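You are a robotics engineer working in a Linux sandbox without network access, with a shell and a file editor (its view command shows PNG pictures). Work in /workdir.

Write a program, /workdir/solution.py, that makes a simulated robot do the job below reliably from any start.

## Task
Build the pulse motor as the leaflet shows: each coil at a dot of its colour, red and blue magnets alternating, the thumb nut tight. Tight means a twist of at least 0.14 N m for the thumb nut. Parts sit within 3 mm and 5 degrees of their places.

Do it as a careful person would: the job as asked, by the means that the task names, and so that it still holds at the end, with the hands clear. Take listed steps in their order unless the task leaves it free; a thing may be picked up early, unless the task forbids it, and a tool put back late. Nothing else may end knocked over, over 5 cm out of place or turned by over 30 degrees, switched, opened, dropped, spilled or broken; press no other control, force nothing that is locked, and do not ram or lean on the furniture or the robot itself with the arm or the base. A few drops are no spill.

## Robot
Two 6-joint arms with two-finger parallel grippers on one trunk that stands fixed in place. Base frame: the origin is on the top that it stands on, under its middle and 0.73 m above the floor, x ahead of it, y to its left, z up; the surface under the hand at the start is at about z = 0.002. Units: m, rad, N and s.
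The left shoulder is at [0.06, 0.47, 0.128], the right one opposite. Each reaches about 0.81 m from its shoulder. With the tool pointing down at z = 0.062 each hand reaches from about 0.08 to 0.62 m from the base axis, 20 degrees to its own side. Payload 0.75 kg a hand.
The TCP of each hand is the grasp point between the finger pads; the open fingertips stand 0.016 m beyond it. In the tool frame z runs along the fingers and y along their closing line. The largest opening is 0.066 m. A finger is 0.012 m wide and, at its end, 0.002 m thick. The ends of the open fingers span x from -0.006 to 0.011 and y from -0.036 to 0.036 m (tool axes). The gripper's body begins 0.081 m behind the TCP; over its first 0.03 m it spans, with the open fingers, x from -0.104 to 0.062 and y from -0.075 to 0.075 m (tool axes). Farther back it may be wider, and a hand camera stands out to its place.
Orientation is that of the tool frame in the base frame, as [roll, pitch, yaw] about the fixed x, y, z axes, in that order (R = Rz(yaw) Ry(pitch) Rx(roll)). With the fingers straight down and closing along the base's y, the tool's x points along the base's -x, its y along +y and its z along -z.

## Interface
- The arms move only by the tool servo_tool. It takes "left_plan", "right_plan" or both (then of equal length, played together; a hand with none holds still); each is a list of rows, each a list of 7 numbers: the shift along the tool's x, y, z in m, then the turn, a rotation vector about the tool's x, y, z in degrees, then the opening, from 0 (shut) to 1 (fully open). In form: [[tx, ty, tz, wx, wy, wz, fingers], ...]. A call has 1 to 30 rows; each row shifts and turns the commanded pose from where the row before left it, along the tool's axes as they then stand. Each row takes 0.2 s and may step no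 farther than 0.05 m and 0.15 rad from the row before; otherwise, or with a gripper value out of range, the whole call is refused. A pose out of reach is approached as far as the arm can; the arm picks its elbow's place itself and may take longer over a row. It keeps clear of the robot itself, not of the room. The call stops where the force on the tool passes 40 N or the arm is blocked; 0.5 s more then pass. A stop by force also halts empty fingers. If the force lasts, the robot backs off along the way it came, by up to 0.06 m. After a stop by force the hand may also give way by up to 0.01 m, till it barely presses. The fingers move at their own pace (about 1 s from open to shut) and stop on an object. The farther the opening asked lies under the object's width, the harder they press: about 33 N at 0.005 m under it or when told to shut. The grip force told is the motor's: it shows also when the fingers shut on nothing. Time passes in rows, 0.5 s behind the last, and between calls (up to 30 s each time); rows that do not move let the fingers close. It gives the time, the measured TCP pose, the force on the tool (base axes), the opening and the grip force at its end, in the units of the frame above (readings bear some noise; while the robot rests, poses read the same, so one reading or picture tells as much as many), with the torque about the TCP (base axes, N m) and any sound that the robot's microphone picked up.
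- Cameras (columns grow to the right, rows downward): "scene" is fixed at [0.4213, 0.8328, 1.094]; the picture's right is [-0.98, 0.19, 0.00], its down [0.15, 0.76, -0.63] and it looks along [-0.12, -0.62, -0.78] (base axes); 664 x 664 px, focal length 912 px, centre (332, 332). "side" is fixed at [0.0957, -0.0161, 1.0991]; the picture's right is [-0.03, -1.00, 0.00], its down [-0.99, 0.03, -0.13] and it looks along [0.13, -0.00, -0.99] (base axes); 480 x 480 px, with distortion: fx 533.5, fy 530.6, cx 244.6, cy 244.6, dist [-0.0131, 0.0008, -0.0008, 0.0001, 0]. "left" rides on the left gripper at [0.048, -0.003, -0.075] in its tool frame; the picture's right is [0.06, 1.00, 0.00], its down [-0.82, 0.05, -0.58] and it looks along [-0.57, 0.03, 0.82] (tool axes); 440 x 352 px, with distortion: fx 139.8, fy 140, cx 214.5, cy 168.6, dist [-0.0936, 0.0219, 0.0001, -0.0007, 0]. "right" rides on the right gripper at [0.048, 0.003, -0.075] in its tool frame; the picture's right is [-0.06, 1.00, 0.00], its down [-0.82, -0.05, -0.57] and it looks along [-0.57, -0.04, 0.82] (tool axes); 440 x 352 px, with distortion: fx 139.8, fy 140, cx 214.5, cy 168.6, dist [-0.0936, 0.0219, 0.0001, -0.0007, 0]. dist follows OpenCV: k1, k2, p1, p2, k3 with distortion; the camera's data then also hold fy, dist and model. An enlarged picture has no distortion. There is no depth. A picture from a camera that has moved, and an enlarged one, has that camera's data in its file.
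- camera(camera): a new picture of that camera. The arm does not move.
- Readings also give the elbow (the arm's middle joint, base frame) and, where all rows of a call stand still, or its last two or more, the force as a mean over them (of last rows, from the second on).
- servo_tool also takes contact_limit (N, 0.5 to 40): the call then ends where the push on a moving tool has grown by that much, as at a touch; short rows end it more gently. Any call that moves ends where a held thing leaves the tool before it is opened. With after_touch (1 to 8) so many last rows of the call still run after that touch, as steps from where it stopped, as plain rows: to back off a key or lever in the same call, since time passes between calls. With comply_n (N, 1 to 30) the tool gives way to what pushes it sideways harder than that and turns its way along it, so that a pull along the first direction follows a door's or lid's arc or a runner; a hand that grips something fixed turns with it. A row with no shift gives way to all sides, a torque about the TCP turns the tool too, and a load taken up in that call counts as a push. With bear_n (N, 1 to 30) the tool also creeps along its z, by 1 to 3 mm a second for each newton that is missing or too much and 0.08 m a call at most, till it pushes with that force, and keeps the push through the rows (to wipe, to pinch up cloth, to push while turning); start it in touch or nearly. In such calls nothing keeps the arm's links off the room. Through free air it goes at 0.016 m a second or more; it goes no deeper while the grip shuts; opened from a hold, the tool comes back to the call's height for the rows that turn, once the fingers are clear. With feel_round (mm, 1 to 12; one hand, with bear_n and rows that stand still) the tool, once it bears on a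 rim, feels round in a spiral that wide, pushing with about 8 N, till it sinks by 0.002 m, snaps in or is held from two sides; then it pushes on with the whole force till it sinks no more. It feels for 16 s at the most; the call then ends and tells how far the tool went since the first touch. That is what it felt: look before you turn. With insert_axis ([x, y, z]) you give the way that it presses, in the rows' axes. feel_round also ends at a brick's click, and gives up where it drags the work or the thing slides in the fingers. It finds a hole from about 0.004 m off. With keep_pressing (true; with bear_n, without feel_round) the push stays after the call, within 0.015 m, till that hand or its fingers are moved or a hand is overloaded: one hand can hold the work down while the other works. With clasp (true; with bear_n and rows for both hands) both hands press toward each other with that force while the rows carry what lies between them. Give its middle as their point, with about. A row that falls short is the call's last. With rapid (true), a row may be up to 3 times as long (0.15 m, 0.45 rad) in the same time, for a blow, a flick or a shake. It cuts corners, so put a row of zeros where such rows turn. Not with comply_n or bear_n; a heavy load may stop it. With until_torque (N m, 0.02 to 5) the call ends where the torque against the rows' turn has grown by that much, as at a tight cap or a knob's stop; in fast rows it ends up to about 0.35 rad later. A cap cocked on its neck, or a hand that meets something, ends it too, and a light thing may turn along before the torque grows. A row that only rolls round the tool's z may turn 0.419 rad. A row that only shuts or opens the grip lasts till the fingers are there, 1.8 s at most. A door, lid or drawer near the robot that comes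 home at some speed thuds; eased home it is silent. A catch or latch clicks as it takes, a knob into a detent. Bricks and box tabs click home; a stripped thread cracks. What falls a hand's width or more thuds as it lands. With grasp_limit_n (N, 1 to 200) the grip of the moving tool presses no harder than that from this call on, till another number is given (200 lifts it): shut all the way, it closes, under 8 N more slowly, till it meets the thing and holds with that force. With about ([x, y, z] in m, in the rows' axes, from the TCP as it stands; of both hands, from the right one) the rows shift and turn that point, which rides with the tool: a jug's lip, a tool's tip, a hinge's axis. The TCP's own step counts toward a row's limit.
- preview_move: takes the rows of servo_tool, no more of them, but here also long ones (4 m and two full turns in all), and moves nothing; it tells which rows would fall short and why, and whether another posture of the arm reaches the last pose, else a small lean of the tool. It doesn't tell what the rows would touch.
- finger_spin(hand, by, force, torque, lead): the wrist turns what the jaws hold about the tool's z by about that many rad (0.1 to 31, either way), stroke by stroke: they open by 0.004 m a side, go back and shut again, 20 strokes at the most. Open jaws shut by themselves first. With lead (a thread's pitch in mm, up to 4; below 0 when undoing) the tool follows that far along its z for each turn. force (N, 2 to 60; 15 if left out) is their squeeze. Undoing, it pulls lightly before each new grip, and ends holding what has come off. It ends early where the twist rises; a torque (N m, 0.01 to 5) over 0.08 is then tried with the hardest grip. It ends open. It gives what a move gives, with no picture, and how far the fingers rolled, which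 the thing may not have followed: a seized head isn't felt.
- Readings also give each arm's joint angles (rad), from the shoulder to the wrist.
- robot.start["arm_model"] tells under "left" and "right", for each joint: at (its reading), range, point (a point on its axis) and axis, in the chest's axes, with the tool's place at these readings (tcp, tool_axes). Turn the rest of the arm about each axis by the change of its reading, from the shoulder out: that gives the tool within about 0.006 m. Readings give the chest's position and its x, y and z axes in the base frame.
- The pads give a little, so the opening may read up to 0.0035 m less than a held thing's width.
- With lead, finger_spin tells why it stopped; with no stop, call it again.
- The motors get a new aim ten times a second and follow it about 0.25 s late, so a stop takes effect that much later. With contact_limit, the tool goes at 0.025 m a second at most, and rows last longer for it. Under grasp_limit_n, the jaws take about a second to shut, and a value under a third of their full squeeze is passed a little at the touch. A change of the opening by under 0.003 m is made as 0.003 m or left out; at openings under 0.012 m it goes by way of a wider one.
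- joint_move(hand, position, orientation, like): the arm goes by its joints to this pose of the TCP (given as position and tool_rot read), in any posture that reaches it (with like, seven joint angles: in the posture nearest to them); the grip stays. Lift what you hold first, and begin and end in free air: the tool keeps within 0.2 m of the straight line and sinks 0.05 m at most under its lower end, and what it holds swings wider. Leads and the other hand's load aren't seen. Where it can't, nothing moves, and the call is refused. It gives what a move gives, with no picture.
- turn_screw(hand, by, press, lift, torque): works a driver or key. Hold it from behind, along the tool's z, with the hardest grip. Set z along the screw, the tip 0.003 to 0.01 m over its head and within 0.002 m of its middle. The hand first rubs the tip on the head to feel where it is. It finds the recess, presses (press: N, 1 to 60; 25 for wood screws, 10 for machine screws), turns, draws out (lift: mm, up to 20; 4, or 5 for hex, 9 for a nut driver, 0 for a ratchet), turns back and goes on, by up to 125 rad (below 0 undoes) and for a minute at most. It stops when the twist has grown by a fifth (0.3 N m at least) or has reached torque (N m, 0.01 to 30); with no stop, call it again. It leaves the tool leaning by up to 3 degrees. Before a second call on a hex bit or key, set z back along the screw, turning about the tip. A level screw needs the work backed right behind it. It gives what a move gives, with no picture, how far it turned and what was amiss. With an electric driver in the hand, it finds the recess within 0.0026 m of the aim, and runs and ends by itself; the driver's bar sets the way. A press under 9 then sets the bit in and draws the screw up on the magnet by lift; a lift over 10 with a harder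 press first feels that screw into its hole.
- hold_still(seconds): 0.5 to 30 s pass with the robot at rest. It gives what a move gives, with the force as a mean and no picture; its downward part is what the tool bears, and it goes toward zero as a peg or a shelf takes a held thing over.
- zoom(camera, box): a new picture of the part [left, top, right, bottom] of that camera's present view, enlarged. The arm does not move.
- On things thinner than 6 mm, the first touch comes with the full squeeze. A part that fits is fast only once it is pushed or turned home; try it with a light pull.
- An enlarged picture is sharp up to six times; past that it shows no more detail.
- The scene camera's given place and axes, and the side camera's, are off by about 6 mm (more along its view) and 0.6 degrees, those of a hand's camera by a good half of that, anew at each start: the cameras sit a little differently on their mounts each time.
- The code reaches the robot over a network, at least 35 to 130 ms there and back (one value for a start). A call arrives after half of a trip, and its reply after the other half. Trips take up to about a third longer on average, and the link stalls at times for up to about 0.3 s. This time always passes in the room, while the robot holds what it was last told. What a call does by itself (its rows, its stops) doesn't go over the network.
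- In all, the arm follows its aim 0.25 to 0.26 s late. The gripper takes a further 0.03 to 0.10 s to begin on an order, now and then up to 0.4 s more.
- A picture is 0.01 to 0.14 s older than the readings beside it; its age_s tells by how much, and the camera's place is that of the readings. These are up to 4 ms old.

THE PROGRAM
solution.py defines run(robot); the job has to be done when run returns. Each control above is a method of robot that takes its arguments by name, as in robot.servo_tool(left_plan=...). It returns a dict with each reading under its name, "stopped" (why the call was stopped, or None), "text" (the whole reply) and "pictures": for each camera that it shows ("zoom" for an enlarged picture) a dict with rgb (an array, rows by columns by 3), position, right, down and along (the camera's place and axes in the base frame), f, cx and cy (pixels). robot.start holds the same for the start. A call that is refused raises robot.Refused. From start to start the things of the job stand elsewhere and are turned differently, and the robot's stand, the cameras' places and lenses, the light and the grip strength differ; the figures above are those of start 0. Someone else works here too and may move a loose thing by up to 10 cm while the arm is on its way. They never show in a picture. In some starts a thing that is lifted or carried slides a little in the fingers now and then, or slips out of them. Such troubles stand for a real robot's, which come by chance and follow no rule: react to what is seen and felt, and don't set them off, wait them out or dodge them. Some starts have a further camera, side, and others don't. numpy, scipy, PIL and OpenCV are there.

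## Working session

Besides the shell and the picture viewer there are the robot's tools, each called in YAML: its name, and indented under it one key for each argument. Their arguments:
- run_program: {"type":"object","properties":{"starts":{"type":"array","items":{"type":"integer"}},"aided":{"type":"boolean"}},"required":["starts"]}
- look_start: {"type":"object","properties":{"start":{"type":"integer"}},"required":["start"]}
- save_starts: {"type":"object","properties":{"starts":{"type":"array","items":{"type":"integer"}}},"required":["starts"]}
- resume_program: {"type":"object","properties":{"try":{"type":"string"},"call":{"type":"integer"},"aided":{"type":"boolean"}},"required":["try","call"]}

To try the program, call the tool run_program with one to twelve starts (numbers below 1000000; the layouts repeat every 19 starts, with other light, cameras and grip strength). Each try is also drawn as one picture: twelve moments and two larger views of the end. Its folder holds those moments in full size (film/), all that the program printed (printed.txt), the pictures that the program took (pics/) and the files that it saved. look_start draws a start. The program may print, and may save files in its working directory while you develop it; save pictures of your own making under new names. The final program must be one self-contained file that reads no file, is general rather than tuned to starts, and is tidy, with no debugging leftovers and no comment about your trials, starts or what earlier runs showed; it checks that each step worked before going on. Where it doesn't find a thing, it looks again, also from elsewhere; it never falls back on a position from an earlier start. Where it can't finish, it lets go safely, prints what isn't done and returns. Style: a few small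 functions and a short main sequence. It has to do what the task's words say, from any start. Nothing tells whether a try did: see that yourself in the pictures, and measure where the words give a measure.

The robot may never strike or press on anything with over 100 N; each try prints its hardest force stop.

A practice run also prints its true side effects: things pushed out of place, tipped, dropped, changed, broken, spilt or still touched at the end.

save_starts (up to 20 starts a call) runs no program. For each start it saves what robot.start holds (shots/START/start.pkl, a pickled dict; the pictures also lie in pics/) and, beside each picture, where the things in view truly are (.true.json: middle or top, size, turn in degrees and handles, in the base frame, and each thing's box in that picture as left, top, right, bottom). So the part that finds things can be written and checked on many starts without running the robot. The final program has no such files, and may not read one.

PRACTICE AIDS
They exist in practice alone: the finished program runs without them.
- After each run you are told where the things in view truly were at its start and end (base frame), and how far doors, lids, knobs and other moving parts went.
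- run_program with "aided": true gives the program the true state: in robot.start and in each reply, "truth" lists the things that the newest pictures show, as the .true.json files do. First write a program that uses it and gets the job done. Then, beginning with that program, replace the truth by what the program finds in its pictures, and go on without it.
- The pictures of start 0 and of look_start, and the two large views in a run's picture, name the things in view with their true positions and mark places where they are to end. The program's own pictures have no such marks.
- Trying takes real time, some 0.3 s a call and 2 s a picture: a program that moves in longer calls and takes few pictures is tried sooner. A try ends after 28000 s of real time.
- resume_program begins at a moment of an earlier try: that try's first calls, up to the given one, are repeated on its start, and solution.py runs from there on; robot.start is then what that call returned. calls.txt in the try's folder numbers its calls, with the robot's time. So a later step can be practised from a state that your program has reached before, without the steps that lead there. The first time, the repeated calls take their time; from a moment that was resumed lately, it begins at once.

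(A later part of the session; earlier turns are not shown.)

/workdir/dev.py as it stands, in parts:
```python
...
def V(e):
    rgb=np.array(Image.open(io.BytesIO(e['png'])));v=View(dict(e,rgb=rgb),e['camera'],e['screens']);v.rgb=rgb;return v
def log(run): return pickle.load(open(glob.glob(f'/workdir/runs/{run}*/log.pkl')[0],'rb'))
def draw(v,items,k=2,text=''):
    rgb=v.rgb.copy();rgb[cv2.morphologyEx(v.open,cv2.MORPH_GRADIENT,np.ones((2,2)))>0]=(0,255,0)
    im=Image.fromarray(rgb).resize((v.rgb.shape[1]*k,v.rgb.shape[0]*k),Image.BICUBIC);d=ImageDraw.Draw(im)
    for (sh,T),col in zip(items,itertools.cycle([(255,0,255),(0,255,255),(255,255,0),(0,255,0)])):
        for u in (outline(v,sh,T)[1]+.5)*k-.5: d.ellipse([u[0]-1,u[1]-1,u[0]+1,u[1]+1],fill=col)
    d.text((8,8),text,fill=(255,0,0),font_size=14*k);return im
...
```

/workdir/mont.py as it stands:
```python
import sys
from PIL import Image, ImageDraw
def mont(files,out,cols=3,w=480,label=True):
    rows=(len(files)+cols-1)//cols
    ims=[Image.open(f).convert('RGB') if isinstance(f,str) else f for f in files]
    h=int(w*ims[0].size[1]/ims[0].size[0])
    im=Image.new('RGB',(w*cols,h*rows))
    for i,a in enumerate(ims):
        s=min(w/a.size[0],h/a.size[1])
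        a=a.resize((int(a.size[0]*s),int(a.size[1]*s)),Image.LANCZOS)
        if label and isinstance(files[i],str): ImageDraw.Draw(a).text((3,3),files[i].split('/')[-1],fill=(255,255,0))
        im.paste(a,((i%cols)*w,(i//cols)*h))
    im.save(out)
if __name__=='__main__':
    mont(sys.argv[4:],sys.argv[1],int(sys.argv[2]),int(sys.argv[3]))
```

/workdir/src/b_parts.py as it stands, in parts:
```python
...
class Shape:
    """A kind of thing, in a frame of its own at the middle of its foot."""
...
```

run_program:
  starts: [0,1,2,3,4,5,7,8,11,14]
  aided: true

```text
start 0: the program ran to its end; ended at 1255 s after 759 calls; force stops 0; side effects: none; picture: runs/016_start0/film.png
truly, at the start (base frame, m): stator base middle [0.347, -0.007, 0.047], turned -91.0 degrees; yellow stator coil middle [0.215, 0.14, 0.013], turned -104.0 degrees; green stator coil middle [0.42, 0.232, 0.013], turned -43.0 degrees; white stator coil middle [0.411, 0.169, 0.013], turned 103.0 degrees; yellow stator coil middle [0.482, 0.143, 0.013], turned -179.0 degrees; green stator coil middle [0.149, 0.143, 0.011], turned 130.0 degrees; white stator coil middle [0.299, 0.173, 0.013], turned 121.0 degrees; brass spacer middle [0.19, 0.086, 0.013], turned -140.0 degrees; magnet rotor middle [0.392, -0.324, 0.016], turned -177.0 degrees; red magnet plug middle [0.163, -0.167, 0.012], turned -126.0 degrees; blue magnet plug middle [0.437, -0.118, 0.014], turned -173.0 degrees; red magnet plug middle [0.224, -0.082, 0.014], turned -13.0 degrees; blue magnet plug middle [0.165, -0.306, 0.012], turned -143.0 degrees; thrust collar middle [0.194, 0.322, 0.005], turned 96.0 degrees; thumb nut middle [0.386, 0.296, 0.011], turned -42.0 degrees; terminal nut middle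 [0.335, 0.38, 0.011], turned -90.0 degrees
truly, at the end (base frame, m): stator base middle [0.337, -0.006, 0.047], turned -104.0 degrees; yellow stator coil middle [0.332, -0.055, 0.029], turned 20.0 degrees; green stator coil middle [0.31, 0.025, 0.029], turned 162.0 degrees; white stator coil middle [0.298, -0.022, 0.029], turned 107.0 degrees; yellow stator coil middle [0.356, 0.038, 0.029], turned -113.0 degrees; green stator coil middle [0.378, -0.042, 0.029], turned 74.0 degrees; white stator coil middle [0.39, 0.005, 0.029], turned -154.0 degrees; brass spacer middle [0.345, -0.008, 0.031], turned 157.0 degrees; magnet rotor middle [0.344, -0.008, 0.058], turned 113.0 degrees; red magnet plug middle [0.326, 0.036, 0.059], turned 36.0 degrees; blue magnet plug middle [0.389, 0.011, 0.059], turned 140.0 degrees; red magnet plug middle [0.364, -0.052, 0.059], turned -50.0 degrees; blue magnet plug middle [0.301, -0.027, 0.059], turned 101.0 degrees; thrust collar middle [0.344, -0.009, 0.077], turned -39.0 degrees; thumb nut middle [0.344, -0.008, 0.091], turned 134.0 degrees; bleed resistor middle [0.363, 0.448, 0.013], turned -95.0 degrees
Mishap: injected drop of the spacer.
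Mishap: injected drop of the green coil.
Mishap: the fingers do not get down beside the green coil.
Mishap: injected drop of the red magnet.
Mishap: injected drop of the red magnet.
Mishap: injected drop of the collar.
Mishap: injected drop of the thumb nut.
The motor is built.
calls 759 pics 229 sim t 1254.7 real 1769 in calls 1387

start 1: the program ran to its end; ended at 1626 s after 1032 calls; force stops 0; side effects: none; picture: runs/016_start1/film.png
truly, at the start (base frame, m): stator base middle [0.372, -0.061, 0.047], turned 178.0 degrees; yellow stator coil middle [0.214, 0.046, 0.013], turned 81.0 degrees; green stator coil middle [0.309, 0.25, 0.013], turned -124.0 degrees; white stator coil middle [0.411, 0.099, 0.013], turned -142.0 degrees; yellow stator coil middle [0.386, 0.224, 0.013], turned 117.0 degrees; green stator coil middle [0.245, 0.206, 0.013], turned 95.0 degrees; white stator coil middle [0.293, 0.114, 0.013], turned -103.0 degrees; brass spacer middle [0.132, 0.222, 0.013], turned -69.0 degrees; magnet rotor middle [0.251, -0.296, 0.016], turned 22.0 degrees; red magnet plug middle [0.116, -0.007, 0.012], turned 79.0 degrees; blue magnet plug middle [0.029, -0.141, 0.012], turned -56.0 degrees; red magnet plug middle [0.242, -0.126, 0.014], turned -134.0 degrees; blue magnet plug middle [0.152, -0.088, 0.013], turned 26.0 degrees; thrust collar middle [0.17, 0.292, 0.007], turned 74.0 degrees; thumb nut middle [0.408, 0.316, 0.011], turned 148.0 degrees; leaflet middle [0.569, 0.01, 0.133], turned -90.0 degrees
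truly, at the end (base frame, m): stator base middle [0.372, -0.061, 0.047], turned 178.0 degrees; yellow stator coil middle [0.323, -0.066, 0.029], turned 39.0 degrees; green stator coil middle [0.346, -0.109, 0.029], turned -15.0 degrees; white stator coil middle [0.35, -0.026, 0.029], turned -144.0 degrees; yellow stator coil middle [0.42, -0.071, 0.029], turned 173.0 degrees; green stator coil middle [0.398, -0.028, 0.029], turned 123.0 degrees; white stator coil middle [0.394, -0.111, 0.029], turned 111.0 degrees; brass spacer middle [0.372, -0.069, 0.031], turned -1.0 degrees; magnet rotor middle [0.372, -0.069, 0.058], turned 29.0 degrees; red magnet plug middle [0.33, -0.092, 0.059], turned 80.0 degrees; blue magnet plug middle [0.396, -0.111, 0.059], turned -97.0 degrees; red magnet plug middle [0.414, -0.046, 0.059], turned -142.0 degrees; blue magnet plug middle [0.348, -0.027, 0.059], turned 17.0 degrees; thrust collar middle [0.372, -0.068, 0.077], turned -141.0 degrees; thumb nut middle [0.374, -0.024, 0.051], turned 102.0 degrees; fuse cartridge middle [0.37, 0.448, 0.018], turned -90.0 degrees
Mishap: the spacer slid in the fingers.
Mishap: the white coil does not slide on.
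Mishap: injected drop of the white coil.
Mishap: injected drop of the yellow coil.
Mishap: injected drop of the green coil.
Mishap: injected drop of the blue magnet.
Mishap: injected drop of the collar.
Mishap: injected drop of the thumb nut.
Mishap: no thumb nut is to be seen where a hand can get at it.
Mishap: no thumb nut is to be seen where a hand can get at it.
Mishap: no thumb nut is to be seen where a hand can get at it.
Mishap: no thumb nut is to be seen where a hand can get at it.
Mishap: no thumb nut is to be seen where a hand can get at it.
Mishap: no thumb nut is to be seen where a hand can get at it.
Mishap: no thumb nut is to be seen where a hand can get at it.
Not done: thumb nut.
calls 1032 pics 394 sim t 1626.2 real 2114 in calls 1593

start 2: the program ran to its end; ended at 1011 s after 615 calls; force stops 0; side effects: none; picture: runs/016_start2/film.png
truly, at the start (base frame, m): stator base middle [0.336, -0.076, 0.047], turned -84.0 degrees; yellow stator coil middle [0.137, -0.038, 0.011], turned -48.0 degrees; green stator coil middle [0.35, 0.162, 0.013], turned -172.0 degrees; white stator coil middle [0.476, 0.093, 0.013], turned -53.0 degrees; yellow stator coil middle [0.489, 0.173, 0.013], turned -180.0 degrees; green stator coil middle [0.205, 0.127, 0.013], turned -24.0 degrees; white stator coil middle [0.361, 0.082, 0.013], turned -50.0 degrees; brass spacer middle [0.27, 0.07, 0.015], turned 75.0 degrees; magnet rotor middle [0.342, -0.287, 0.016], turned -79.0 degrees; red magnet plug middle [0.465, -0.048, 0.014], turned -165.0 degrees; blue magnet plug middle [0.15, -0.282, 0.012], turned 170.0 degrees; red magnet plug middle [0.187, 0.025, 0.012], turned -135.0 degrees; blue magnet plug middle [0.157, -0.106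, 0.012], turned 90.0 degrees; thrust collar middle [0.226, 0.195, 0.007], turned -61.0 degrees; thumb nut middle [0.383, 0.221, 0.011], turned 33.0 degrees; terminal nut middle [0.335, 0.33, 0.011], turned -90.0 degrees
truly, at the end (base frame, m): stator base middle [0.338, -0.082, 0.047], turned -92.0 degrees; yellow stator coil middle [0.344, -0.13, 0.029], turned -80.0 degrees; green stator coil middle [0.305, -0.057, 0.029], turned -145.0 degrees; white stator coil middle [0.303, -0.105, 0.029], turned 97.0 degrees; yellow stator coil middle [0.347, -0.035, 0.029], turned 31.0 degrees; green stator coil middle [0.386, -0.108, 0.029], turned 39.0 degrees; white stator coil middle [0.387, -0.06, 0.029], turned 68.0 degrees; brass spacer middle [0.345, -0.082, 0.031], turned 64.0 degrees; magnet rotor middle [0.345, -0.082, 0.058], turned -70.0 degrees; red magnet plug middle [0.3, -0.099, 0.059], turned -13.0 degrees; blue magnet plug middle [0.362, -0.127, 0.059], turned 148.0 degrees; red magnet plug middle [0.39, -0.065, 0.059], turned -165.0 degrees; blue magnet plug middle [0.329, -0.037, 0.059], turned 71.0 degrees; thrust collar middle [0.345, -0.083, 0.077], turned -65.0 degrees; thumb nut middle [0.345, -0.083, 0.091], turned 129.0 degrees; bleed resistor middle [0.363, 0.398, 0.013], turned -95.0 degrees
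Mishap: injected drop of the white coil.
Mishap: injected drop of the collar.
Mishap: injected drop of the thumb nut.
The motor is built.
calls 615 pics 183 sim t 1011.3 real 1470 in calls 1137

start 3: the program ran to its end; ended at 1927 s after 1182 calls; force stops 0; side effects: none; picture: runs/016_start3/film.png
truly, at the start (base frame, m): stator base middle [0.326, 0.006, 0.047], turned -90.0 degrees; yellow stator coil middle [0.116, 0.044, 0.011], turned 58.0 degrees; green stator coil middle [0.255, 0.217, 0.013], turned -24.0 degrees; white stator coil middle [0.438, 0.154, 0.013], turned -6.0 degrees; yellow stator coil middle [0.387, 0.235, 0.013], turned -11.0 degrees; green stator coil middle [0.083, 0.234, 0.011], turned 102.0 degrees; white stator coil middle [0.195, 0.11, 0.012], turned 125.0 degrees; brass spacer middle [0.53, 0.275, 0.013], turned 167.0 degrees; magnet rotor middle [0.415, -0.234, 0.016], turned 24.0 degrees; red magnet plug middle [0.186, -0.256, 0.012], turned 20.0 degrees; blue magnet plug middle [0.29, -0.232, 0.014], turned 34.0 degrees; red magnet plug middle [0.473, -0.056, 0.014], turned 3.0 degrees; blue magnet plug middle [0.285, -0.102, 0.014], turned 25.0 degrees; thrust collar middle [0.349, 0.15, 0.007], turned -135.0 degrees; thumb nut middle [0.432, 0.308, 0.011], turned 172.0 degrees; terminal nut middle [0.335, 0.38, 0.011], turned -90.0 degrees
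truly, at the end (base frame, m): stator base middle [0.326, 0.006, 0.047], turned -90.0 degrees; yellow stator coil middle [0.333, -0.042, 0.029], turned -59.0 degrees; green stator coil middle [0.375, -0.018, 0.029], turned -48.0 degrees; white stator coil middle [0.292, -0.017, 0.029], turned -38.0 degrees; yellow stator coil middle [0.334, 0.054, 0.029], turned -151.0 degrees; green stator coil middle [0.292, 0.031, 0.029], turned 2.0 degrees; white stator coil middle [0.376, 0.03, 0.029], turned 135.0 degrees; brass spacer middle [0.334, 0.006, 0.031], turned -149.0 degrees; magnet rotor middle [0.333, 0.006, 0.058], turned -69.0 degrees; red magnet plug middle [0.35, -0.039, 0.059], turned 30.0 degrees; blue magnet plug middle [0.377, 0.023, 0.059], turned 34.0 degrees; red magnet plug middle [0.316, 0.051, 0.059], turned 7.0 degrees; blue magnet plug middle [0.265, -0.004, 0.033], turned -30.0 degrees; thrust collar middle [0.349, 0.15, 0.007], turned -135.0 degrees; thumb nut middle [0.432, 0.308, 0.011], turned 172.0 degrees; bleed resistor middle [0.363, 0.448, 0.013], turned -95.0 degrees
Mishap: the left arm stopped: stopped in row 5 (left hand): the held thing left the tool; the commanded pose is now the measured one.
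Mishap: the right arm stopped: stopped in row 4 (right hand): the held thing left the tool; the commanded pose is now the measured one.
Mishap: the green coil is not where it was.
Mishap: injected drop of the green coil.
Mishap: injected drop of the white coil.
Mishap: the left arm stopped: stopped in row 11 (left hand): the held thing left the tool; the commanded pose is now the measured one.
Mishap: injected drop of the white coil.
Mishap: injected drop of the red magnet.
Mishap: injected drop of the blue magnet.
Mishap: injected drop of the blue magnet.
Mishap: no blue magnet is to be seen where a hand can get at it.
Mishap: no blue magnet is to be seen where a hand can get at it.
Mishap: no blue magnet is to be seen where a hand can get at it.
Mishap: no blue magnet is to be seen where a hand can get at it.
Mishap: no blue magnet is to be seen where a hand can get at it.
Mishap: no blue magnet is to be seen where a hand can get at it.
Mishap: no blue magnet is to be seen where a hand can get at it.
Not done: blue magnet, collar, thumb nut.
calls 1182 pics 517 sim t 1927.2 real 2421 in calls 1762

start 4: the program ran to its end; ended at 1018 s after 665 calls; force stops 0; side effects: none; picture: runs/016_start4/film.png
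truly, at the start (base frame, m): stator base middle [0.341, -0.055, 0.047], turned -99.0 degrees; yellow stator coil middle [0.148, 0.088, 0.012], turned -73.0 degrees; green stator coil middle [0.275, 0.212, 0.013], turned -48.0 degrees; white stator coil middle [0.43, 0.095, 0.013], turned 1.0 degrees; yellow stator coil middle [0.417, 0.18, 0.013], turned 33.0 degrees; green stator coil middle [0.137, 0.163, 0.011], turned -90.0 degrees; white stator coil middle [0.374, 0.108, 0.013], turned 159.0 degrees; brass spacer middle [0.252, 0.282, 0.014], turned 70.0 degrees; magnet rotor middle [0.307, -0.279, 0.016], turned -111.0 degrees; red magnet plug middle [0.063, -0.139, 0.012], turned -11.0 degrees; blue magnet plug middle [0.423, -0.247, 0.014], turned -160.0 degrees; red magnet plug middle [0.163, 0.017, 0.014], turned -110.0 degrees; blue magnet plug middle [0.175, -0.153, 0.014], turned 161.0 degrees; thrust collar middle [0.085, 0.265, 0.005], turned -154.0 degrees; thumb nut middle [0.419, 0.264, 0.011], turned 91.0 degrees; terminal nut middle [0.35, 0.33, 0.011], turned -90.0 degrees
truly, at the end (base frame, m): stator base middle [0.338, -0.061, 0.047], turned -109.0 degrees; yellow stator coil middle [0.329, -0.109, 0.029], turned -102.0 degrees; green stator coil middle [0.314, -0.028, 0.029], turned -8.0 degrees; white stator coil middle [0.392, -0.055, 0.029], turned -59.0 degrees; yellow stator coil middle [0.36, -0.018, 0.029], turned 24.0 degrees; green stator coil middle [0.376, -0.1, 0.029], turned -30.0 degrees; white stator coil middle [0.297, -0.073, 0.029], turned 119.0 degrees; brass spacer middle [0.345, -0.064, 0.031], turned 110.0 degrees; magnet rotor middle [0.344, -0.063, 0.058], turned -103.0 degrees; red magnet plug middle [0.333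, -0.11, 0.059], turned -15.0 degrees; blue magnet plug middle [0.391, -0.075, 0.059], turned -154.0 degrees; red magnet plug middle [0.355, -0.017, 0.059], turned -137.0 degrees; blue magnet plug middle [0.297, -0.052, 0.059], turned 146.0 degrees; thrust collar middle [0.344, -0.063, 0.077], turned 10.0 degrees; thumb nut middle [0.345, -0.063, 0.091], turned 143.0 degrees; bleed resistor middle [0.313, 0.398, 0.013], turned -95.0 degrees
Mishap: injected drop of the yellow coil.
Mishap: injected drop of the white coil.
Mishap: injected drop of the blue magnet.
Mishap: injected drop of the collar.
Mishap: injected drop of the thumb nut.
Mishap: the thumb nut has not stayed where it was put.
The motor is built.
calls 665 pics 210 sim t 1018.2 real 1557 in calls 1203

start 5: the program ran to its end; ended at 498 s after 312 calls; force stops 0; side effects: none; picture: runs/016_start5/film.png
truly, at the start (base frame, m): stator base middle [0.347, 0.01, 0.047], turned -90.0 degrees; yellow stator coil middle [0.201, 0.196, 0.013], turned 76.0 degrees; green stator coil middle [0.339, 0.198, 0.013], turned -44.0 degrees; white stator coil middle [0.415, 0.148, 0.013], turned 8.0 degrees; yellow stator coil middle [0.401, 0.26, 0.013], turned 84.0 degrees; green stator coil middle [0.189, 0.122, 0.011], turned -98.0 degrees; white stator coil middle [0.276, 0.141, 0.013], turned -123.0 degrees; brass spacer middle [0.12, 0.264, 0.013], turned 154.0 degrees; magnet rotor middle [0.365, -0.237, 0.016], turned -78.0 degrees; red magnet plug middle [0.217, 0.027, 0.014], turned -101.0 degrees; blue magnet plug middle [0.223, -0.069, 0.014], turned 18.0 degrees; red magnet plug middle [0.253, -0.248, 0.014], turned -159.0 degrees; blue magnet plug middle [0.328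, -0.371, 0.014], turned 133.0 degrees; thrust collar middle [0.359, 0.138, 0.007], turned -120.0 degrees; thumb nut middle [0.465, 0.259, 0.011], turned 61.0 degrees; terminal nut middle [0.335, 0.38, 0.011], turned -90.0 degrees
truly, at the end (base frame, m): stator base middle [0.348, 0.01, 0.047], turned -90.0 degrees; yellow stator coil middle [0.355, -0.038, 0.029], turned 74.0 degrees; green stator coil middle [0.314, 0.034, 0.029], turned -176.0 degrees; white stator coil middle [0.314, -0.015, 0.029], turned 28.0 degrees; yellow stator coil middle [0.355, 0.057, 0.029], turned -47.0 degrees; green stator coil middle [0.396, -0.015, 0.029], turned 179.0 degrees; white stator coil middle [0.396, 0.033, 0.029], turned -64.0 degrees; brass spacer middle [0.354, 0.01, 0.031], turned 175.0 degrees; magnet rotor middle [0.427, -0.093, 0.025], turned -151.0 degrees; red magnet plug middle [0.217, 0.027, 0.014], turned -101.0 degrees; blue magnet plug middle [0.223, -0.069, 0.014], turned 18.0 degrees; red magnet plug middle [0.253, -0.248, 0.014], turned -159.0 degrees; blue magnet plug middle [0.328, -0.371, 0.014], turned 133.0 degrees; thrust collar middle [0.359, 0.138, 0.007], turned -120.0 degrees; thumb nut middle [0.465, 0.259, 0.011], turned 61.0 degrees; bleed resistor middle [0.363, 0.448, 0.013], turned -95.0 degrees
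Mishap: injected drop of the spacer.
Mishap: the white coil does not slide on.
Mishap: injected drop of the rotor.
.9
           ~~~~~~^^^^^^^^^^^^^^^^^^^^^
  File "solution.py", line 251, in sample
    return cv2.remap(image, np.float32(uv), None, cv2.INTER_LINEAR, borderMode=border)
           ~~~~~~~~~^^^^^^^^^^^^^^^^^^^^^^^^^^^^^^^^^^^^^^^^^^^^^^^^^^^^^^^^^^^^^^^^^^
cv2.error: OpenCV(4.12.0) /io/opencv/modules/imgproc/src/imgwarp.cpp:1703: error: (-215:Assertion failed) !_map1.empty() in function 'remap'


calls 312 pics 118 sim t 498.1 real 1099 in calls 552

start 7: the program ran to its end; ended at 1264 s after 830 calls; force stops 0; side effects: none; picture: runs/016_start7/film.png
truly, at the start (base frame, m): stator base middle [0.316, -0.018, 0.047], turned -100.0 degrees; yellow stator coil middle [0.197, 0.114, 0.012], turned -107.0 degrees; green stator coil middle [0.34, 0.256, 0.013], turned -73.0 degrees; white stator coil middle [0.398, 0.183, 0.013], turned -73.0 degrees; yellow stator coil middle [0.474, 0.196, 0.013], turned 98.0 degrees; green stator coil middle [0.199, 0.192, 0.012], turned -122.0 degrees; white stator coil middle [0.275, 0.138, 0.013], turned -128.0 degrees; brass spacer middle [0.259, 0.287, 0.015], turned -80.0 degrees; magnet rotor middle [0.348, -0.309, 0.016], turned 102.0 degrees; red magnet plug middle [0.465, 0.0, 0.014], turned 172.0 degrees; blue magnet plug middle [0.284, -0.146, 0.014], turned 88.0 degrees; red magnet plug middle [0.131, -0.331, 0.012], turned 43.0 degrees; blue magnet plug middle [0.481, -0.189, 0.014], turned -82.0 degrees; thrust collar middle [0.452, 0.053, 0.007], turned -114.0 degrees; thumb nut middle [0.397, 0.253, 0.011], turned 96.0 degrees; leaflet middle [0.619, 0.01, 0.133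], turned -90.0 degrees
truly, at the end (base frame, m): stator base middle [0.314, -0.019, 0.047], turned -100.0 degrees; yellow stator coil middle [0.313, -0.068, 0.029], turned -57.0 degrees; green stator coil middle [0.358, -0.052, 0.029], turned -30.0 degrees; white stator coil middle [0.276, -0.037, 0.029], turned 63.0 degrees; yellow stator coil middle [0.33, 0.026, 0.029], turned 158.0 degrees; green stator coil middle [0.284, 0.01, 0.029], turned 130.0 degrees; white stator coil middle [0.366, -0.005, 0.029], turned -78.0 degrees; brass spacer middle [0.321, -0.021, 0.031], turned -90.0 degrees; magnet rotor middle [0.322, -0.021, 0.058], turned 81.0 degrees; red magnet plug middle [0.369, -0.028, 0.059], turned 174.0 degrees; blue magnet plug middle [0.315, -0.068, 0.059], turned 100.0 degrees; red magnet plug middle [0.274, -0.013, 0.059], turned -43.0 degrees; blue magnet plug middle [0.329, 0.027, 0.059], turned -40.0 degrees; thrust collar middle [0.321, -0.021, 0.077], turned -176.0 degrees; thumb nut middle [0.321, -0.021, 0.091], turned -154.0 degrees; bleed resistor middle [0.363, 0.448, 0.013], turned -95.0 degrees
Mishap: injected drop of the spacer.
Mishap: no spacer is to be seen where a hand can get at it.
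Mishap: no spacer is to be seen where a hand can get at it.
Mishap: the spacer is not where it was.
Mishap: injected drop of the white coil.
Mishap: injected drop of the blue magnet.
Mishap: injected drop of the collar.
Mishap: injected drop of the thumb nut.
The motor is built.
calls 830 pics 302 sim t 1263.7 real 1780 in calls 1380

start 8: the program ran to its end; ended at 1085 s after 675 calls; force stops 0; side effects: none; picture: runs/016_start8/film.png
truly, at the start (base frame, m): stator base middle [0.347, 0.01, 0.047], turned -90.0 degrees; yellow stator coil middle [0.175, -0.033, 0.011], turned 106.0 degrees; green stator coil middle [0.341, 0.22, 0.013], turned -53.0 degrees; white stator coil middle [0.477, 0.054, 0.013], turned 137.0 degrees; yellow stator coil middle [0.427, 0.128, 0.013], turned 64.0 degrees; green stator coil middle [0.212, 0.201, 0.013], turned 146.0 degrees; white stator coil middle [0.213, 0.062, 0.013], turned -164.0 degrees; brass spacer middle [0.429, 0.184, 0.015], turned -131.0 degrees; magnet rotor middle [0.388, -0.213, 0.016], turned -89.0 degrees; red magnet plug middle [0.132, -0.318, 0.012], turned -150.0 degrees; blue magnet plug middle [0.467, -0.088, 0.014], turned 128.0 degrees; red magnet plug middle [0.171, -0.172, 0.012], turned 98.0 degrees; blue magnet plug middle [0.261, -0.121, 0.014], turned 143.0 degrees; thrust collar middle [0.362, 0.164, 0.007], turned 43.0 degrees; thumb nut middle [0.384, 0.298, 0.011], turned -107.0 degrees; leaflet middle [0.625, -0.01, 0.133], turned -91.0 degrees
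truly, at the end (base frame, m): stator base middle [0.343, 0.017, 0.047], turned -92.0 degrees; yellow stator coil middle [0.349, -0.031, 0.029], turned -47.0 degrees; green stator coil middle [0.391, -0.008, 0.029], turned -25.0 degrees; white stator coil middle [0.308, -0.005, 0.029], turned 164.0 degrees; yellow stator coil middle [0.352, 0.064, 0.029], turned -58.0 degrees; green stator coil middle [0.31, 0.042, 0.029], turned -100.0 degrees; white stator coil middle [0.393, 0.039, 0.029], turned -96.0 degrees; brass spacer middle [0.351, 0.017, 0.031], turned -146.0 degrees; magnet rotor middle [0.35, 0.017, 0.058], turned -114.0 degrees; red magnet plug middle [0.307, 0.037, 0.059], turned -154.0 degrees; blue magnet plug middle [0.331, -0.027, 0.059], turned 144.0 degrees; red magnet plug middle [0.394, -0.002, 0.059], turned 68.0 degrees; blue magnet plug middle [0.37, 0.061, 0.059], turned 117.0 degrees; thrust collar middle [0.35, 0.017, 0.077], turned 51.0 degrees; thumb nut middle [0.35, 0.017, 0.091], turned -92.0 degrees; voltmeter middle [0.303, 0.448, 0.014], turned -86.0 degrees
Mishap: injected drop of the spacer.
Mishap: injected drop of the green coil.
Mishap: injected drop of the red magnet.
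Mishap: injected drop of the red magnet.
Mishap: the collar is not where it was.
Mishap: injected drop of the collar.
The motor is built.
calls 675 pics 212 sim t 1084.5 real 1645 in calls 1244

start 11: the program ran to its end; ended at 2084 s after 1297 calls; force stops 0; side effects: pm magnet1 on the floor; picture: runs/016_start11/film.png
truly, at the start (base frame, m): stator base middle [0.322, -0.126, 0.047], turned -3.0 degrees; yellow stator coil middle [0.182, 0.056, 0.013], turned -64.0 degrees; green stator coil middle [0.252, 0.183, 0.013], turned 61.0 degrees; white stator coil middle [0.388, 0.035, 0.013], turned -88.0 degrees; yellow stator coil middle [0.432, 0.114, 0.013], turned 92.0 degrees; green stator coil middle [0.116, 0.025, 0.011], turned 97.0 degrees; white stator coil middle [0.249, 0.101, 0.013], turned 19.0 degrees; brass spacer middle [0.399, 0.181, 0.015], turned 4.0 degrees; magnet rotor middle [0.279, -0.408, 0.016], turned 148.0 degrees; red magnet plug middle [0.115, -0.243, 0.012], turned -49.0 degrees; blue magnet plug middle [0.223, -0.241, 0.014], turned 89.0 degrees; red magnet plug middle [0.125, -0.068, 0.012], turned 109.0 degrees; blue magnet plug middle [0.075, -0.176, 0.012], turned -66.0 degrees; thrust collar middle [0.202, 0.284, 0.007], turned 123.0 degrees; thumb nut middle [0.346, 0.206, 0.011], turned 75.0 degrees; leaflet middle [0.579, -0.059, 0.133], turned -90.0 degrees
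truly, at the end (base frame, m): stator base middle [0.322, -0.126, 0.047], turned -3.0 degrees; yellow stator coil middle [0.37, -0.121, 0.029], turned -106.0 degrees; green stator coil middle [0.296, -0.159, 0.029], turned 68.0 degrees; white stator coil middle [0.344, -0.162, 0.029], turned -20.0 degrees; yellow stator coil middle [0.275, -0.116, 0.029], turned -3.0 degrees; green stator coil middle [0.348, -0.078, 0.029], turned 135.0 degrees; white stator coil middle [0.301, -0.076, 0.029], turned -73.0 degrees; brass spacer middle [0.322, -0.119, 0.031], turned 2.0 degrees; magnet rotor middle [0.322, -0.118, 0.058], turned 173.0 degrees; red magnet plug middle [0.316, -0.166, 0.059], turned 22.0 degrees; blue magnet plug middle [-0.693, 0.111, -0.72], turned 141.0 degrees; red magnet plug middle [0.328, -0.071, 0.059], turned 72.0 degrees; blue magnet plug middle [0.274, -0.112, 0.058], turned -92.0 degrees; thrust collar middle [0.202, 0.284, 0.007], turned 123.0 degrees; thumb nut middle [0.346, 0.206, 0.011], turned 75.0 degrees; fuse cartridge middle [0.37, 0.398, 0.018], turned -90.0 degrees
Mishap: injected drop of the yellow coil.
Mishap: injected drop of the red magnet.
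Mishap: no red magnet is to be seen where a hand can get at it.
Mishap: injected drop of the blue magnet.
Mishap: no blue magnet is to be seen where a hand can get at it.
Mishap: no blue magnet is to be seen where a hand can get at it.
Mishap: no blue magnet is to be seen where a hand can get at it.
Mishap: no blue magnet is to be seen where a hand can get at it.
Mishap: no blue magnet is to be seen where a hand can get at it.
Mishap: no blue magnet is to be seen where a hand can get at it.
Mishap: no blue magnet is to be seen where a hand can get at it.
Mishap: no blue magnet is to be seen where a hand can get at it.
Not done: blue magnet, collar, thumb nut.
calls 1297 pics 621 sim t 2084.4 real 2639 in calls 1918

start 14: the program ran to its end; ended at 815 s after 502 calls; force stops 0; side effects: none; picture: runs/016_start14/film.png
truly, at the start (base frame, m): stator base middle [0.298, -0.04, 0.047], turned -90.0 degrees; yellow stator coil middle [0.136, 0.103, 0.011], turned 122.0 degrees; green stator coil middle [0.193, 0.166, 0.013], turned 159.0 degrees; white stator coil middle [0.342, 0.086, 0.013], turned 6.0 degrees; yellow stator coil middle [0.404, 0.104, 0.013], turned 52.0 degrees; green stator coil middle [0.178, 0.226, 0.013], turned -83.0 degrees; white stator coil middle [0.262, 0.083, 0.013], turned 153.0 degrees; brass spacer middle [0.142, 0.02, 0.013], turned 164.0 degrees; magnet rotor middle [0.367, -0.263, 0.016], turned 21.0 degrees; red magnet plug middle [0.326, 0.154, 0.014], turned 28.0 degrees; blue magnet plug middle [0.235, -0.174, 0.014], turned 149.0 degrees; red magnet plug middle [0.197, -0.389, 0.014], turned 170.0 degrees; blue magnet plug middle [0.198, -0.248, 0.014], turned 48.0 degrees; thrust collar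 middle [0.11, 0.163, 0.005], turned -140.0 degrees; thumb nut middle [0.388, 0.266, 0.011], turned -179.0 degrees; terminal nut middle [0.285, 0.33, 0.011], turned -90.0 degrees
truly, at the end (base frame, m): stator base middle [0.298, -0.04, 0.047], turned -90.0 degrees; yellow stator coil middle [0.305, -0.088, 0.029], turned 102.0 degrees; green stator coil middle [0.347, -0.063, 0.029], turned -141.0 degrees; white stator coil middle [0.346, -0.016, 0.029], turned -73.0 degrees; yellow stator coil middle [0.305, 0.008, 0.029], turned 165.0 degrees; green stator coil middle [0.263, -0.016, 0.029], turned 158.0 degrees; white stator coil middle [0.263, -0.063, 0.029], turned 125.0 degrees; brass spacer middle [0.304, -0.04, 0.031], turned 144.0 degrees; magnet rotor middle [0.305, -0.04, 0.058], turned 49.0 degrees; red magnet plug middle [0.544, 0.184, 0.01], turned 159.0 degrees; blue magnet plug middle [0.235, -0.174, 0.014], turned 149.0 degrees; red magnet plug middle [0.336, -0.004, 0.058], turned 121.0 degrees; blue magnet plug middle [0.198, -0.248, 0.014], turned 48.0 degrees; thrust collar middle [0.11, 0.163, 0.005], turned -140.0 degrees; thumb nut middle [0.388, 0.269, 0.011], turned -176.0 degrees; fuse cartridge middle [0.37, 0.398, 0.018], turned -90.0 degrees
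Mishap: the yellow coil is not where it was.
Mishap: injected drop of the red magnet.
Mishap: no red magnet is to be seen where a hand can get at it.
Mishap: no red magnet is to be seen where a hand can get at it.
Mishap: no red magnet is to be seen where a hand can get at it.
Mishap: no red magnet is to be seen where a hand can get at it.
Mishap: no red magnet is to be seen where a hand can get at it.
Mishap: no red magnet is to be seen where a hand can get at it.
Mishap: no red magnet is to be seen where a hand can get at it.
Mishap: no red magnet is to be seen where a hand can get at it.
Not done: red magnet, blue magnet, blue magnet, collar, thumb nut.
calls 502 pics 198 sim t 814.8 real 1242 in calls 853
```

```bash
cd /workdir; cat runs/016*/log.txt | grep -c INJECT; grep -A32 "INJECT thumb" runs/016_start1/log.txt | cut -c1-140; echo; grep -A14 "INJECT blue" runs/016_start3/log.txt | tail -15 | cut -c1-140; echo; grep -A40 "INJECT rotor" runs/016_start5/log.txt | grep -v '^    ' | cut -c1-140
```

```text
42
INJECT thumb nut at [371. -64. 141.] base [371. -66.] [([374.0, -24.0, 51.0], 111)] [([374.0, -24.0, 51.0], 111)]
Mishap: injected drop of the thumb nut.
   at call 559
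STATE t560 560 834.4
   [pic 180 rotor q 0.82 c 0.94]
  host [ 0.04 -0.64  0.13  0.02  0.21 -0.02] [371.41 -66.77  42.71]
   [pic 182 thumb nut q 0.53 c 0.43]
   [pic 183 thumb nut q 0.43 c 0.91]
   [pic 184 thumb nut q 0.49 c 0.29]
   [pic 185 thumb nut q 0.40 c 0.37]
   [pic 187 thumb nut q 0.68 c 0.88]
   [pic 188 thumb nut q 0.56 c 0.43]
   [pic 189 thumb nut q 0.36 c 0.80]
   [pic 190 thumb nut q 0.45 c 0.50]
  found thumb nut [371.42 -23.33  57.88] tilt 99 low 43.2 room 10.0
   [pic 191 thumb nut q 0.41 c 0.88]
   [pic 191 thumb nut q 0.52 c 0.50]
  ends foot 0.41 top 0.52
  ends [373.12 -21.6   53.08] [-0.89 -0.31 -0.33]
   [pic 193 thumb nut q 0.58 c 1.00]
   [pic 194 thumb nut q 0.53 c 0.33]
Mishap: no thumb nut is to be seen where a hand can get at it.
   at call 638
STATE t639 639 964.9
   [pic 216 rotor q 0.82 c 1.00]
  host [ 0.48  0.57  0.88 -0.18 -0.32  0.16] [371.55 -66.03  43.58]
   [pic 230 thumb nut q 0.53 c 0.43]
   [pic 231 thumb nut q 0.63 c 0.86]
   [pic 232 thumb nut q 0.45 c 0.43]
   [pic 233 thumb nut q 0.40 c 0.19]
   [pic 235 thumb nut q 0.58 c 1.00]
   [pic 236 thumb nut q 0.54 c 0.33]
Mishap: no thumb nut is to be seen where a hand can get at it.

INJECT blue magnet at [226.  -5. 146.] base [335.   8.] [([377.0, 23.0, 59.0], 0), ([265.0, -4.0, 33.0], 155)] [([377.0, 23.0, 59.0], 0), ([
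Mishap: injected drop of the blue magnet.
   at call 589
STATE t590 590 908.1
   [pic 203 rotor q 0.81 c 1.00]
  host [ 0.61  0.41  0.73  0.32 -0.19  0.54] [335.76   7.1   44.25]
   [pic 205 blue magnet q 0.73 c 0.50]
   [pic 206 blue magnet q 0.62 c 0.22]
  found blue magnet [267.42  -2.58  33.39] tilt 25 low 18.7 room 10.6
   [pic 207 blue magnet q 0.19 c 0.40]
   [pic 207 blue magnet q 0.37 c 0.00]
  ends foot 0.19 top 0.37
  ends [264.84  -2.67  28.14] [ 0.43 -0.    0.91]
   [pic 209 blue magnet q 0.43 c 0.70]
   [pic 211 blue magnet q 0.53 c 0.76]

INJECT rotor at [367. -16. 157.] base [352.   9.] [([427.0, -93.0, 25.0], 8)] [([427.0, -93.0, 25.0], 8)]
Mishap: injected drop of the rotor.
   at call 300
STATE t301 301 455.4
   [pic 114 base q 0.84 c 1.00]
  host [ 0.89 -0.27  0.26 -0.48  0.44 -0.05] [352.05   7.97   2.3 ]
   [pic 116 rotor q 0.96 c 1.00]
  found rotor [419.9  -96.27  18.74] tilt 8 low -3.7 room 45.3
Traceback (most recent call last):
  File "solution.py", line 1286, in dev_run
  File "solution.py", line 1245, in run
  File "solution.py", line 1223, in persist
  File "solution.py", line 1172, in advance
  File "solution.py", line 778, in hunt
  File "solution.py", line 756, in survey
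  File "solution.py", line 766, in tell_ends
  File "solution.py", line 766, in <genexpr>
  File "solution.py", line 377, in best_fit
  File "solution.py", line 374, in best
  File "solution.py", line 348, in refine
```

```bash
cd /workdir && for f in runs/016*/log.txt; do echo $f; sed -n '/STATE s0/,$p' $f | grep -E "INJECT|ends" | sed -E 's/ base \[[^]]*\] \[.*\] (\[\(.*)/ \1/; s/\.0//g' | awk '!s[$0]++' | head -14 | cut -c1-150 | awk '/ends foot/{printf "%s", $0; next}1'; done | head -90
```

```text
runs/016_start0/log.txt
INJECT spacer at [353. -14.  41.] [([355, -8, 31], 0)]
INJECT green coil at [347. -34. 153.] [([420, 232, 13], 0), ([321, -6, 37], 142)]
  ends foot 0.94 top 0.96  ends [318.64 -11.48  36.72] [ 0.15 -0.49  0.86]
  ends foot 0.89 top 0.92  ends [318.49 -102  36.62] [ 0.16 -0.6   0.79]
INJECT red magnet at [355. -51. 155.] [([305, -84, 12], 90), ([224, -82, 14], 0)]
  ends foot 0.72 top 0.85  ends [300.65 -87.32  11.58] [-0.48 -0.88  0.  ]
INJECT red magnet at [278.  15. 150.] [([263, 4, 33], 91), ([385, -46, 58], 2)]
  ends foot 0.73 top 0.88  ends [261.12   1.19  331] [-0.97 -0.24 -02]
INJECT collar at [212. 284. 141.] [([192, 321, 5], 0)]
  ends foot 0.98 top 10runs/016_start1/log.txt
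INJECT white coil at [ 396. -112.   66.] [([411, 99, 13], 0), ([408, -133, 35], 91)]
  ends foot 0.95 top 0.95  ends [ 408.1  -131.42   34.18] [ 0.39 -0.92 -01]
INJECT yellow coil at [379. -14. 143.] [([323, -66, 29], 0), ([385, -10, 35], 90)]
  ends foot 0.97 top 0.97  ends [384.89  -75  34.91] [-0.81 -0.58 -0.  ]
INJECT green coil at [240. 208. 115.] [([346, -109, 29], 0), ([244, 207, 13], 0)]
  ends foot 10 top 10  ends [241.1  209.16  12.92] [0. 0. 1.]
INJECT blue magnet at [350. -22.  81.] [([29, -141, 12], 0), ([353, -24, 62], 35)]
INJECT collar at [370. -62. 107.] [([372, -68, 77], 0)]
  ends foot 0.88 top 0.84  ends [371.21 -65.97  75.38] [0. 0. 1.]
INJECT thumb nut at [371. -64. 141.] [([374, -24, 51], 111)]
runs/016_start11/log.txt
INJECT yellow coil at [385.  60. 128.] [([370, -121, 29], 0), ([438, 125, 13], 0)]
  ends foot 10 top 10  ends [444.64 129.26  12.12] [0. 0. 1.]
  ends foot 0.19 top 0.21  ends [442.46 133.17  22.48] [0.9  0.21 0.38]
INJECT red magnet at [ 312. -129.  157.] [([294, -139, 49], 78), ([325, -71, 58], 2)]
  ends foot 0.26 top 0.39  ends [ 309.43 -132.31   -9.82] [-0.83 -0.53 -0.14]
  ends foot 0.17 top 0.12  ends [ 301.8  -138.      5.96] [ 0.81  0.59 -04]
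  ends foot 0.17 top 0.24  ends [298.4  473.18  18.59] [0.66 0.72 0.2 ]
  ends foot 0.73 top 0.90  ends [ 305.66 -137.7    49.64] [ 0.47 -0.86  0.21]
runs/016_start14/log.txt
  ends foot 0.91 top 0.90  ends [433.51 165.6   15.66] [0. 0. 1.]
INJECT red magnet at [324. 132. 149.] [([544, 184, 10], 90), ([197, -389, 14], 0)]
  ends foot 0.50 top 0.59  ends [546.79 1864  12.51] [-0.35 -0.94 -0.  ]
  ends foot 0.72 top 0.74  ends [546.93 184.5   13.88] [-0.35 -0.94 -02]
  ends foot 0.73 top 0.72  ends [546.79 184.85  142] [-0.35 -0.94 -02]
  ends foot 0.75 top 0.75  ends [546.2  184.6   12.92] [-0.35 -0.94 -02]
  ends foot 0.73 top 0.76  ends [546.69 184.85  13.77] [-0.35 -0.94 -02]
  ends foot 0.73 top 0.73runs/016_start2/log.txt
INJECT white coil at [ 304. -102.  148.] [([325, -99, 35], 90), ([382, -47, 29], 0)]
  ends foot 0.83 top 0.84  ends [324.12 -99.37  35.66] [-0.77 -0.64  0.  ]
INJECT collar at [242. 166. 137.] [([215, 190, 7], 0)]
  ends foot 0.94 top 0.94  ends [215.26 188.42   7.18] [0. 0. 1.]
INJECT thumb nut at [380. 220. 141.] [([381, 220, 11], 0)]
  ends foot 0.46 top 0.91  ends [381.61 218.93  13.33] [0. 0. 1.]
runs/016_start3/log.txt
  ends foot 0.90 top 0.90  ends [539.9  213.29   8.86] [-0.92 -0.39 -01]
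  ends foot 10 top 10  ends [119.48  32.33  121] [0. 0. 1.]
  ends [277.51 141.7   13.39] [0. 0. 1.]
INJECT green coil at [275. 141.  42.] [([274, 142, 13], 0), ([83, 234, 11], 0)]
  ends [276.68 142.56  135] [0. 0. 1.]
INJECT white coil at [360.  18. 156.] [([316, 107, 19], 90), ([195, 110, 12], 4)]
  ends foot 0.94 top 0.95  ends [317.27 107.48  18.46] [-0.34  0.94  0.  ]
  ends foot 0.95 top 0.95  ends [290.21 118.27  19.51] [-0.53  0.85 -0.  ]
INJECT white coil at [180.   3.  52.] [([158, -36, 11], 180), ([376, 30, 29], 0)]
  ends [1627 -35.57  11.45] [0. 0. 1.]
runs/016_start4/log.txt
INJECT yellow coil at [357. -12.  39.] [([340, -104, 29], 0), ([356, -9, 29], 0)]
INJECT white coil at [373. 106.  43.] [([393, -40, 29], 0), ([373, 109, 13], 0)]
  ends foot 0.99 top 0.98  ends [372.46 106.44  13.79] [0. 0. 1.]
INJECT blue magnet at [ 423. -246.   44.] [([422, -247, 14], 0), ([299, -53, 58], 1)]
  ends foot 0.67 top 0.94  ends [ 420.37 -246.     14.38] [0. 0. 1.]
INJECT collar at [ 84. 261. 111.] [([65, 262, 5], 0)]
  ends foot 0.99 top 0.99  ends [ 64.29 2628   5.38] [0. 0. 1.]
INJECT thumb nut at [264.  93. 140.] [([337, 152, 11], 180)]
  ends foot 0.54 top 0.68  ends [3372 152.19   7.22] [0. 0. 1.]
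  ends foot 0.49 top 0.84runs/016_start5/log.txt
INJECT spacer at [120. 267.  39.] [([119, 265, 13], 0)]
INJECT rotor at [367. -16. 157.] [([427, -93, 25], 8)]
    if rests and (not fallen or tell_ends(bench, part)):
  File "solution.py", line 766, in tell_ends
runs/016_start7/log.txt
INJECT spacer at [332. -15. 128.] [([368, 238, 11], 90)]
  ends foot 0.45 top 0.47  ends [246.63  -4.59  19.12] [0.15 0.99 01]
  ends foot 0.47 top 0.41  ends [242.25  11.88  17.95] [ 0.88 -0.12 -0.46]
  ends foot 0.90 top 0.91  ends [372.77 243.65   9.59] [-0.17 -0.98  0.  ]
  ends foot 04 top 05  ends [491.33 1811  113] [-0.23 -0.96  0.18]
  ends foot 0.77 top 0.77  ends [373.58 241.66  11.14] [0.17 0.99 01]
  ends foot 0.75 top 0.73  ends [373.26 238.31   6.83] [ 0.16  0.99 -04]
  ends foot 0.47 top 0.46runs/016_start8/log.txt
INJECT spacer at [357.  15.  39.] [([355, 10, 31], 0)]
INJECT green coil at [327.  -1. 155.] [([396, -13, 29], 0), ([328, 0, 35], 90)]
  ends foot 0.89 top 0.87  ends [328.97   0.39  34.98] [0.34 0.94 0.  ]
INJECT red magnet at [402.  -3.  99.] [([132, -318, 12], 0), ([403, -6, 61], 57)]
  ends foot 00 top 00  ends [405.61  -2.78  57.76] [0.74 0.38 0.56]
  ends foot 0.72 top 0.85  ends [403.3   -3.96  59.73] [0.74 0.38 0.55]
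INJECT red magnet at [ 260. -152.  144.] [([362, -244, 14], 0), ([400, -7, 58], 2)]
  ends foot 0.69 top 0.90  ends [ 3629 -243.17    9.68] [0. 0. 1.]
  ends foot 10 top 10  ends [270.25 182.99   6.31] [0. 0. 1.]
```

```bash
cd /workdir && grep -A60 "INJECT thumb" runs/016_start4/log.txt | grep -v sink | cut -c1-140 | head -48
```

```text
INJECT thumb nut at [264.  93. 140.] base [346. -57.] [([337.0, 152.0, 11.0], 180)] [([337.0, 152.0, 11.0], 180)]
Mishap: injected drop of the thumb nut.
   at call 486
STATE t487 487 717.6
   [pic 171 rotor q 0.82 c 0.90]
  host [-0.13 -0.54  0.42  0.29 -0.17 -0.01] [346.76 -56.98  44.41]
   [pic 173 thumb nut q 0.74 c 0.76]
  found thumb nut [336.33 150.38   8.43] tilt 0 low -0.3 room 118.8
   [pic 174 thumb nut q 0.54 c 0.67]
   [pic 174 thumb nut q 0.68 c 0.96]
  ends foot 0.54 top 0.68
  ends [337.02 152.19   7.22] [0. 0. 1.]
thumb nut cost 1.9 left lean 0 [  0.   0.   1. 180.   0.   1.] call 498
   [pic 175 thumb nut q 0.76 c 0.79]
  seen [-0.88 -1.02 -0.89  0.11  0.51  0.07] [336.14 151.17  -2.42]
  at [ 0.26  0.02 -0.62]
   [pic 176 thumb nut q 0.75 c 0.58]
  load [ 0.42 -0.04  0.34  0.43  0.17  0.  ] 25.9
   [pic 177 thumb nut q 0.69 c 0.61]
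  load [ 0.03  0.    0.02 -0.22  0.05 -0.01] 25.9
   [pic 178 thumb nut q 0.70 c 0.71]
  placed [ 0.64  0.16  0.14 -0.71  0.18 -0.  ] tilt 0.2
thumb nut cost 1.1 right lean 0 None call 516
   [pic 179 thumb nut q 0.75 c 0.69]
  seen [ 0.37 -1.41 -0.74 -0.29 -0.01  0.01] [179.78  -3.12  -2.51]
  at [0.85 0.72 1.16]
   [pic 180 thumb nut q 0.60 c 0.47]
  load [-2.06  0.22 -1.33  2.56  1.88  0.15] 25.9
   [pic 181 rotor q 0.78 c 0.92]
  host [ 0.66  0.39  0.17 -0.45 -0.34  0.05] [346.43 -56.3   44.58]
   [pic 182 rotor q 0.80 c 1.00]
  again [-0.79  0.3  -0.3   0.24 -0.25  0.13] [-0.22 -0.94 -0.31]
   [pic 183 thumb nut q 0.73 c 0.75]
  load [ 0.23 -0.05  0.13 -3.03 -1.59 -0.01] 25.9
   [pic 184 thumb nut q 0.28 c 0.00]
Mishap: the thumb nut has not stayed where it was put.
   at call 541
STATE t542 542 797.5
   [pic 185 rotor q 0.76 c 0.97]
  host [-0.27  0.37 -0.21  0.14  0.01  0.09] [346.03 -56.53  44.37]
   [pic 187 thumb nut q 0.84 c 0.99]
   [pic 188 thumb nut q 0.40 c 0.50]
   [pic 189 thumb nut q 0.41 c 0.50]
  found thumb nut [305.51 -82.48  52.9 ] tilt 20 low 40.1 room 10.9
   [pic 190 thumb nut q 0.49 c 1.00]
   [pic 190 thumb nut q 0.84 c 0.92]
  ends foot 0.49 top 0.84
  ends [305.99 -81.82  53.65] [0.3  0.16 0.94]
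```

```bash
cd /workdir && cat > sh.py <<'E'
# sh.py run:pic[:fit],... -> v/a.png
from dev import *
ims=[]
for a in sys.argv[1:]:
    run,ids=a.split(':'); L=log(run+'/..' if False else run) if False else pickle.load(open(f'runs/{run}/log.pkl','rb'))
    for x in ids.split(','):
        i,*k=map(int,x.split('.')); e=L[i]; f=[e['fits'][k[0]]] if k else sorted(e['fits'],key=lambda f:-f[3])[:1]
        ims.append(draw(V(e),[(Shape(**x[0]),x[2]) for x in f],1,f'{run} {x} '+' '.join('%s %.2f'%(x[0]['name'],x[3]) for x in f)))
mont(ims,'v/a.png',min(4,len(ims)),440)
E
python3 sh.py 016_start4:174.0,174.1,175,176 016_start1:180,187,191 016_start3:203,205,207 016_start5:116 016_start0:77
```

```text
(no output)
```

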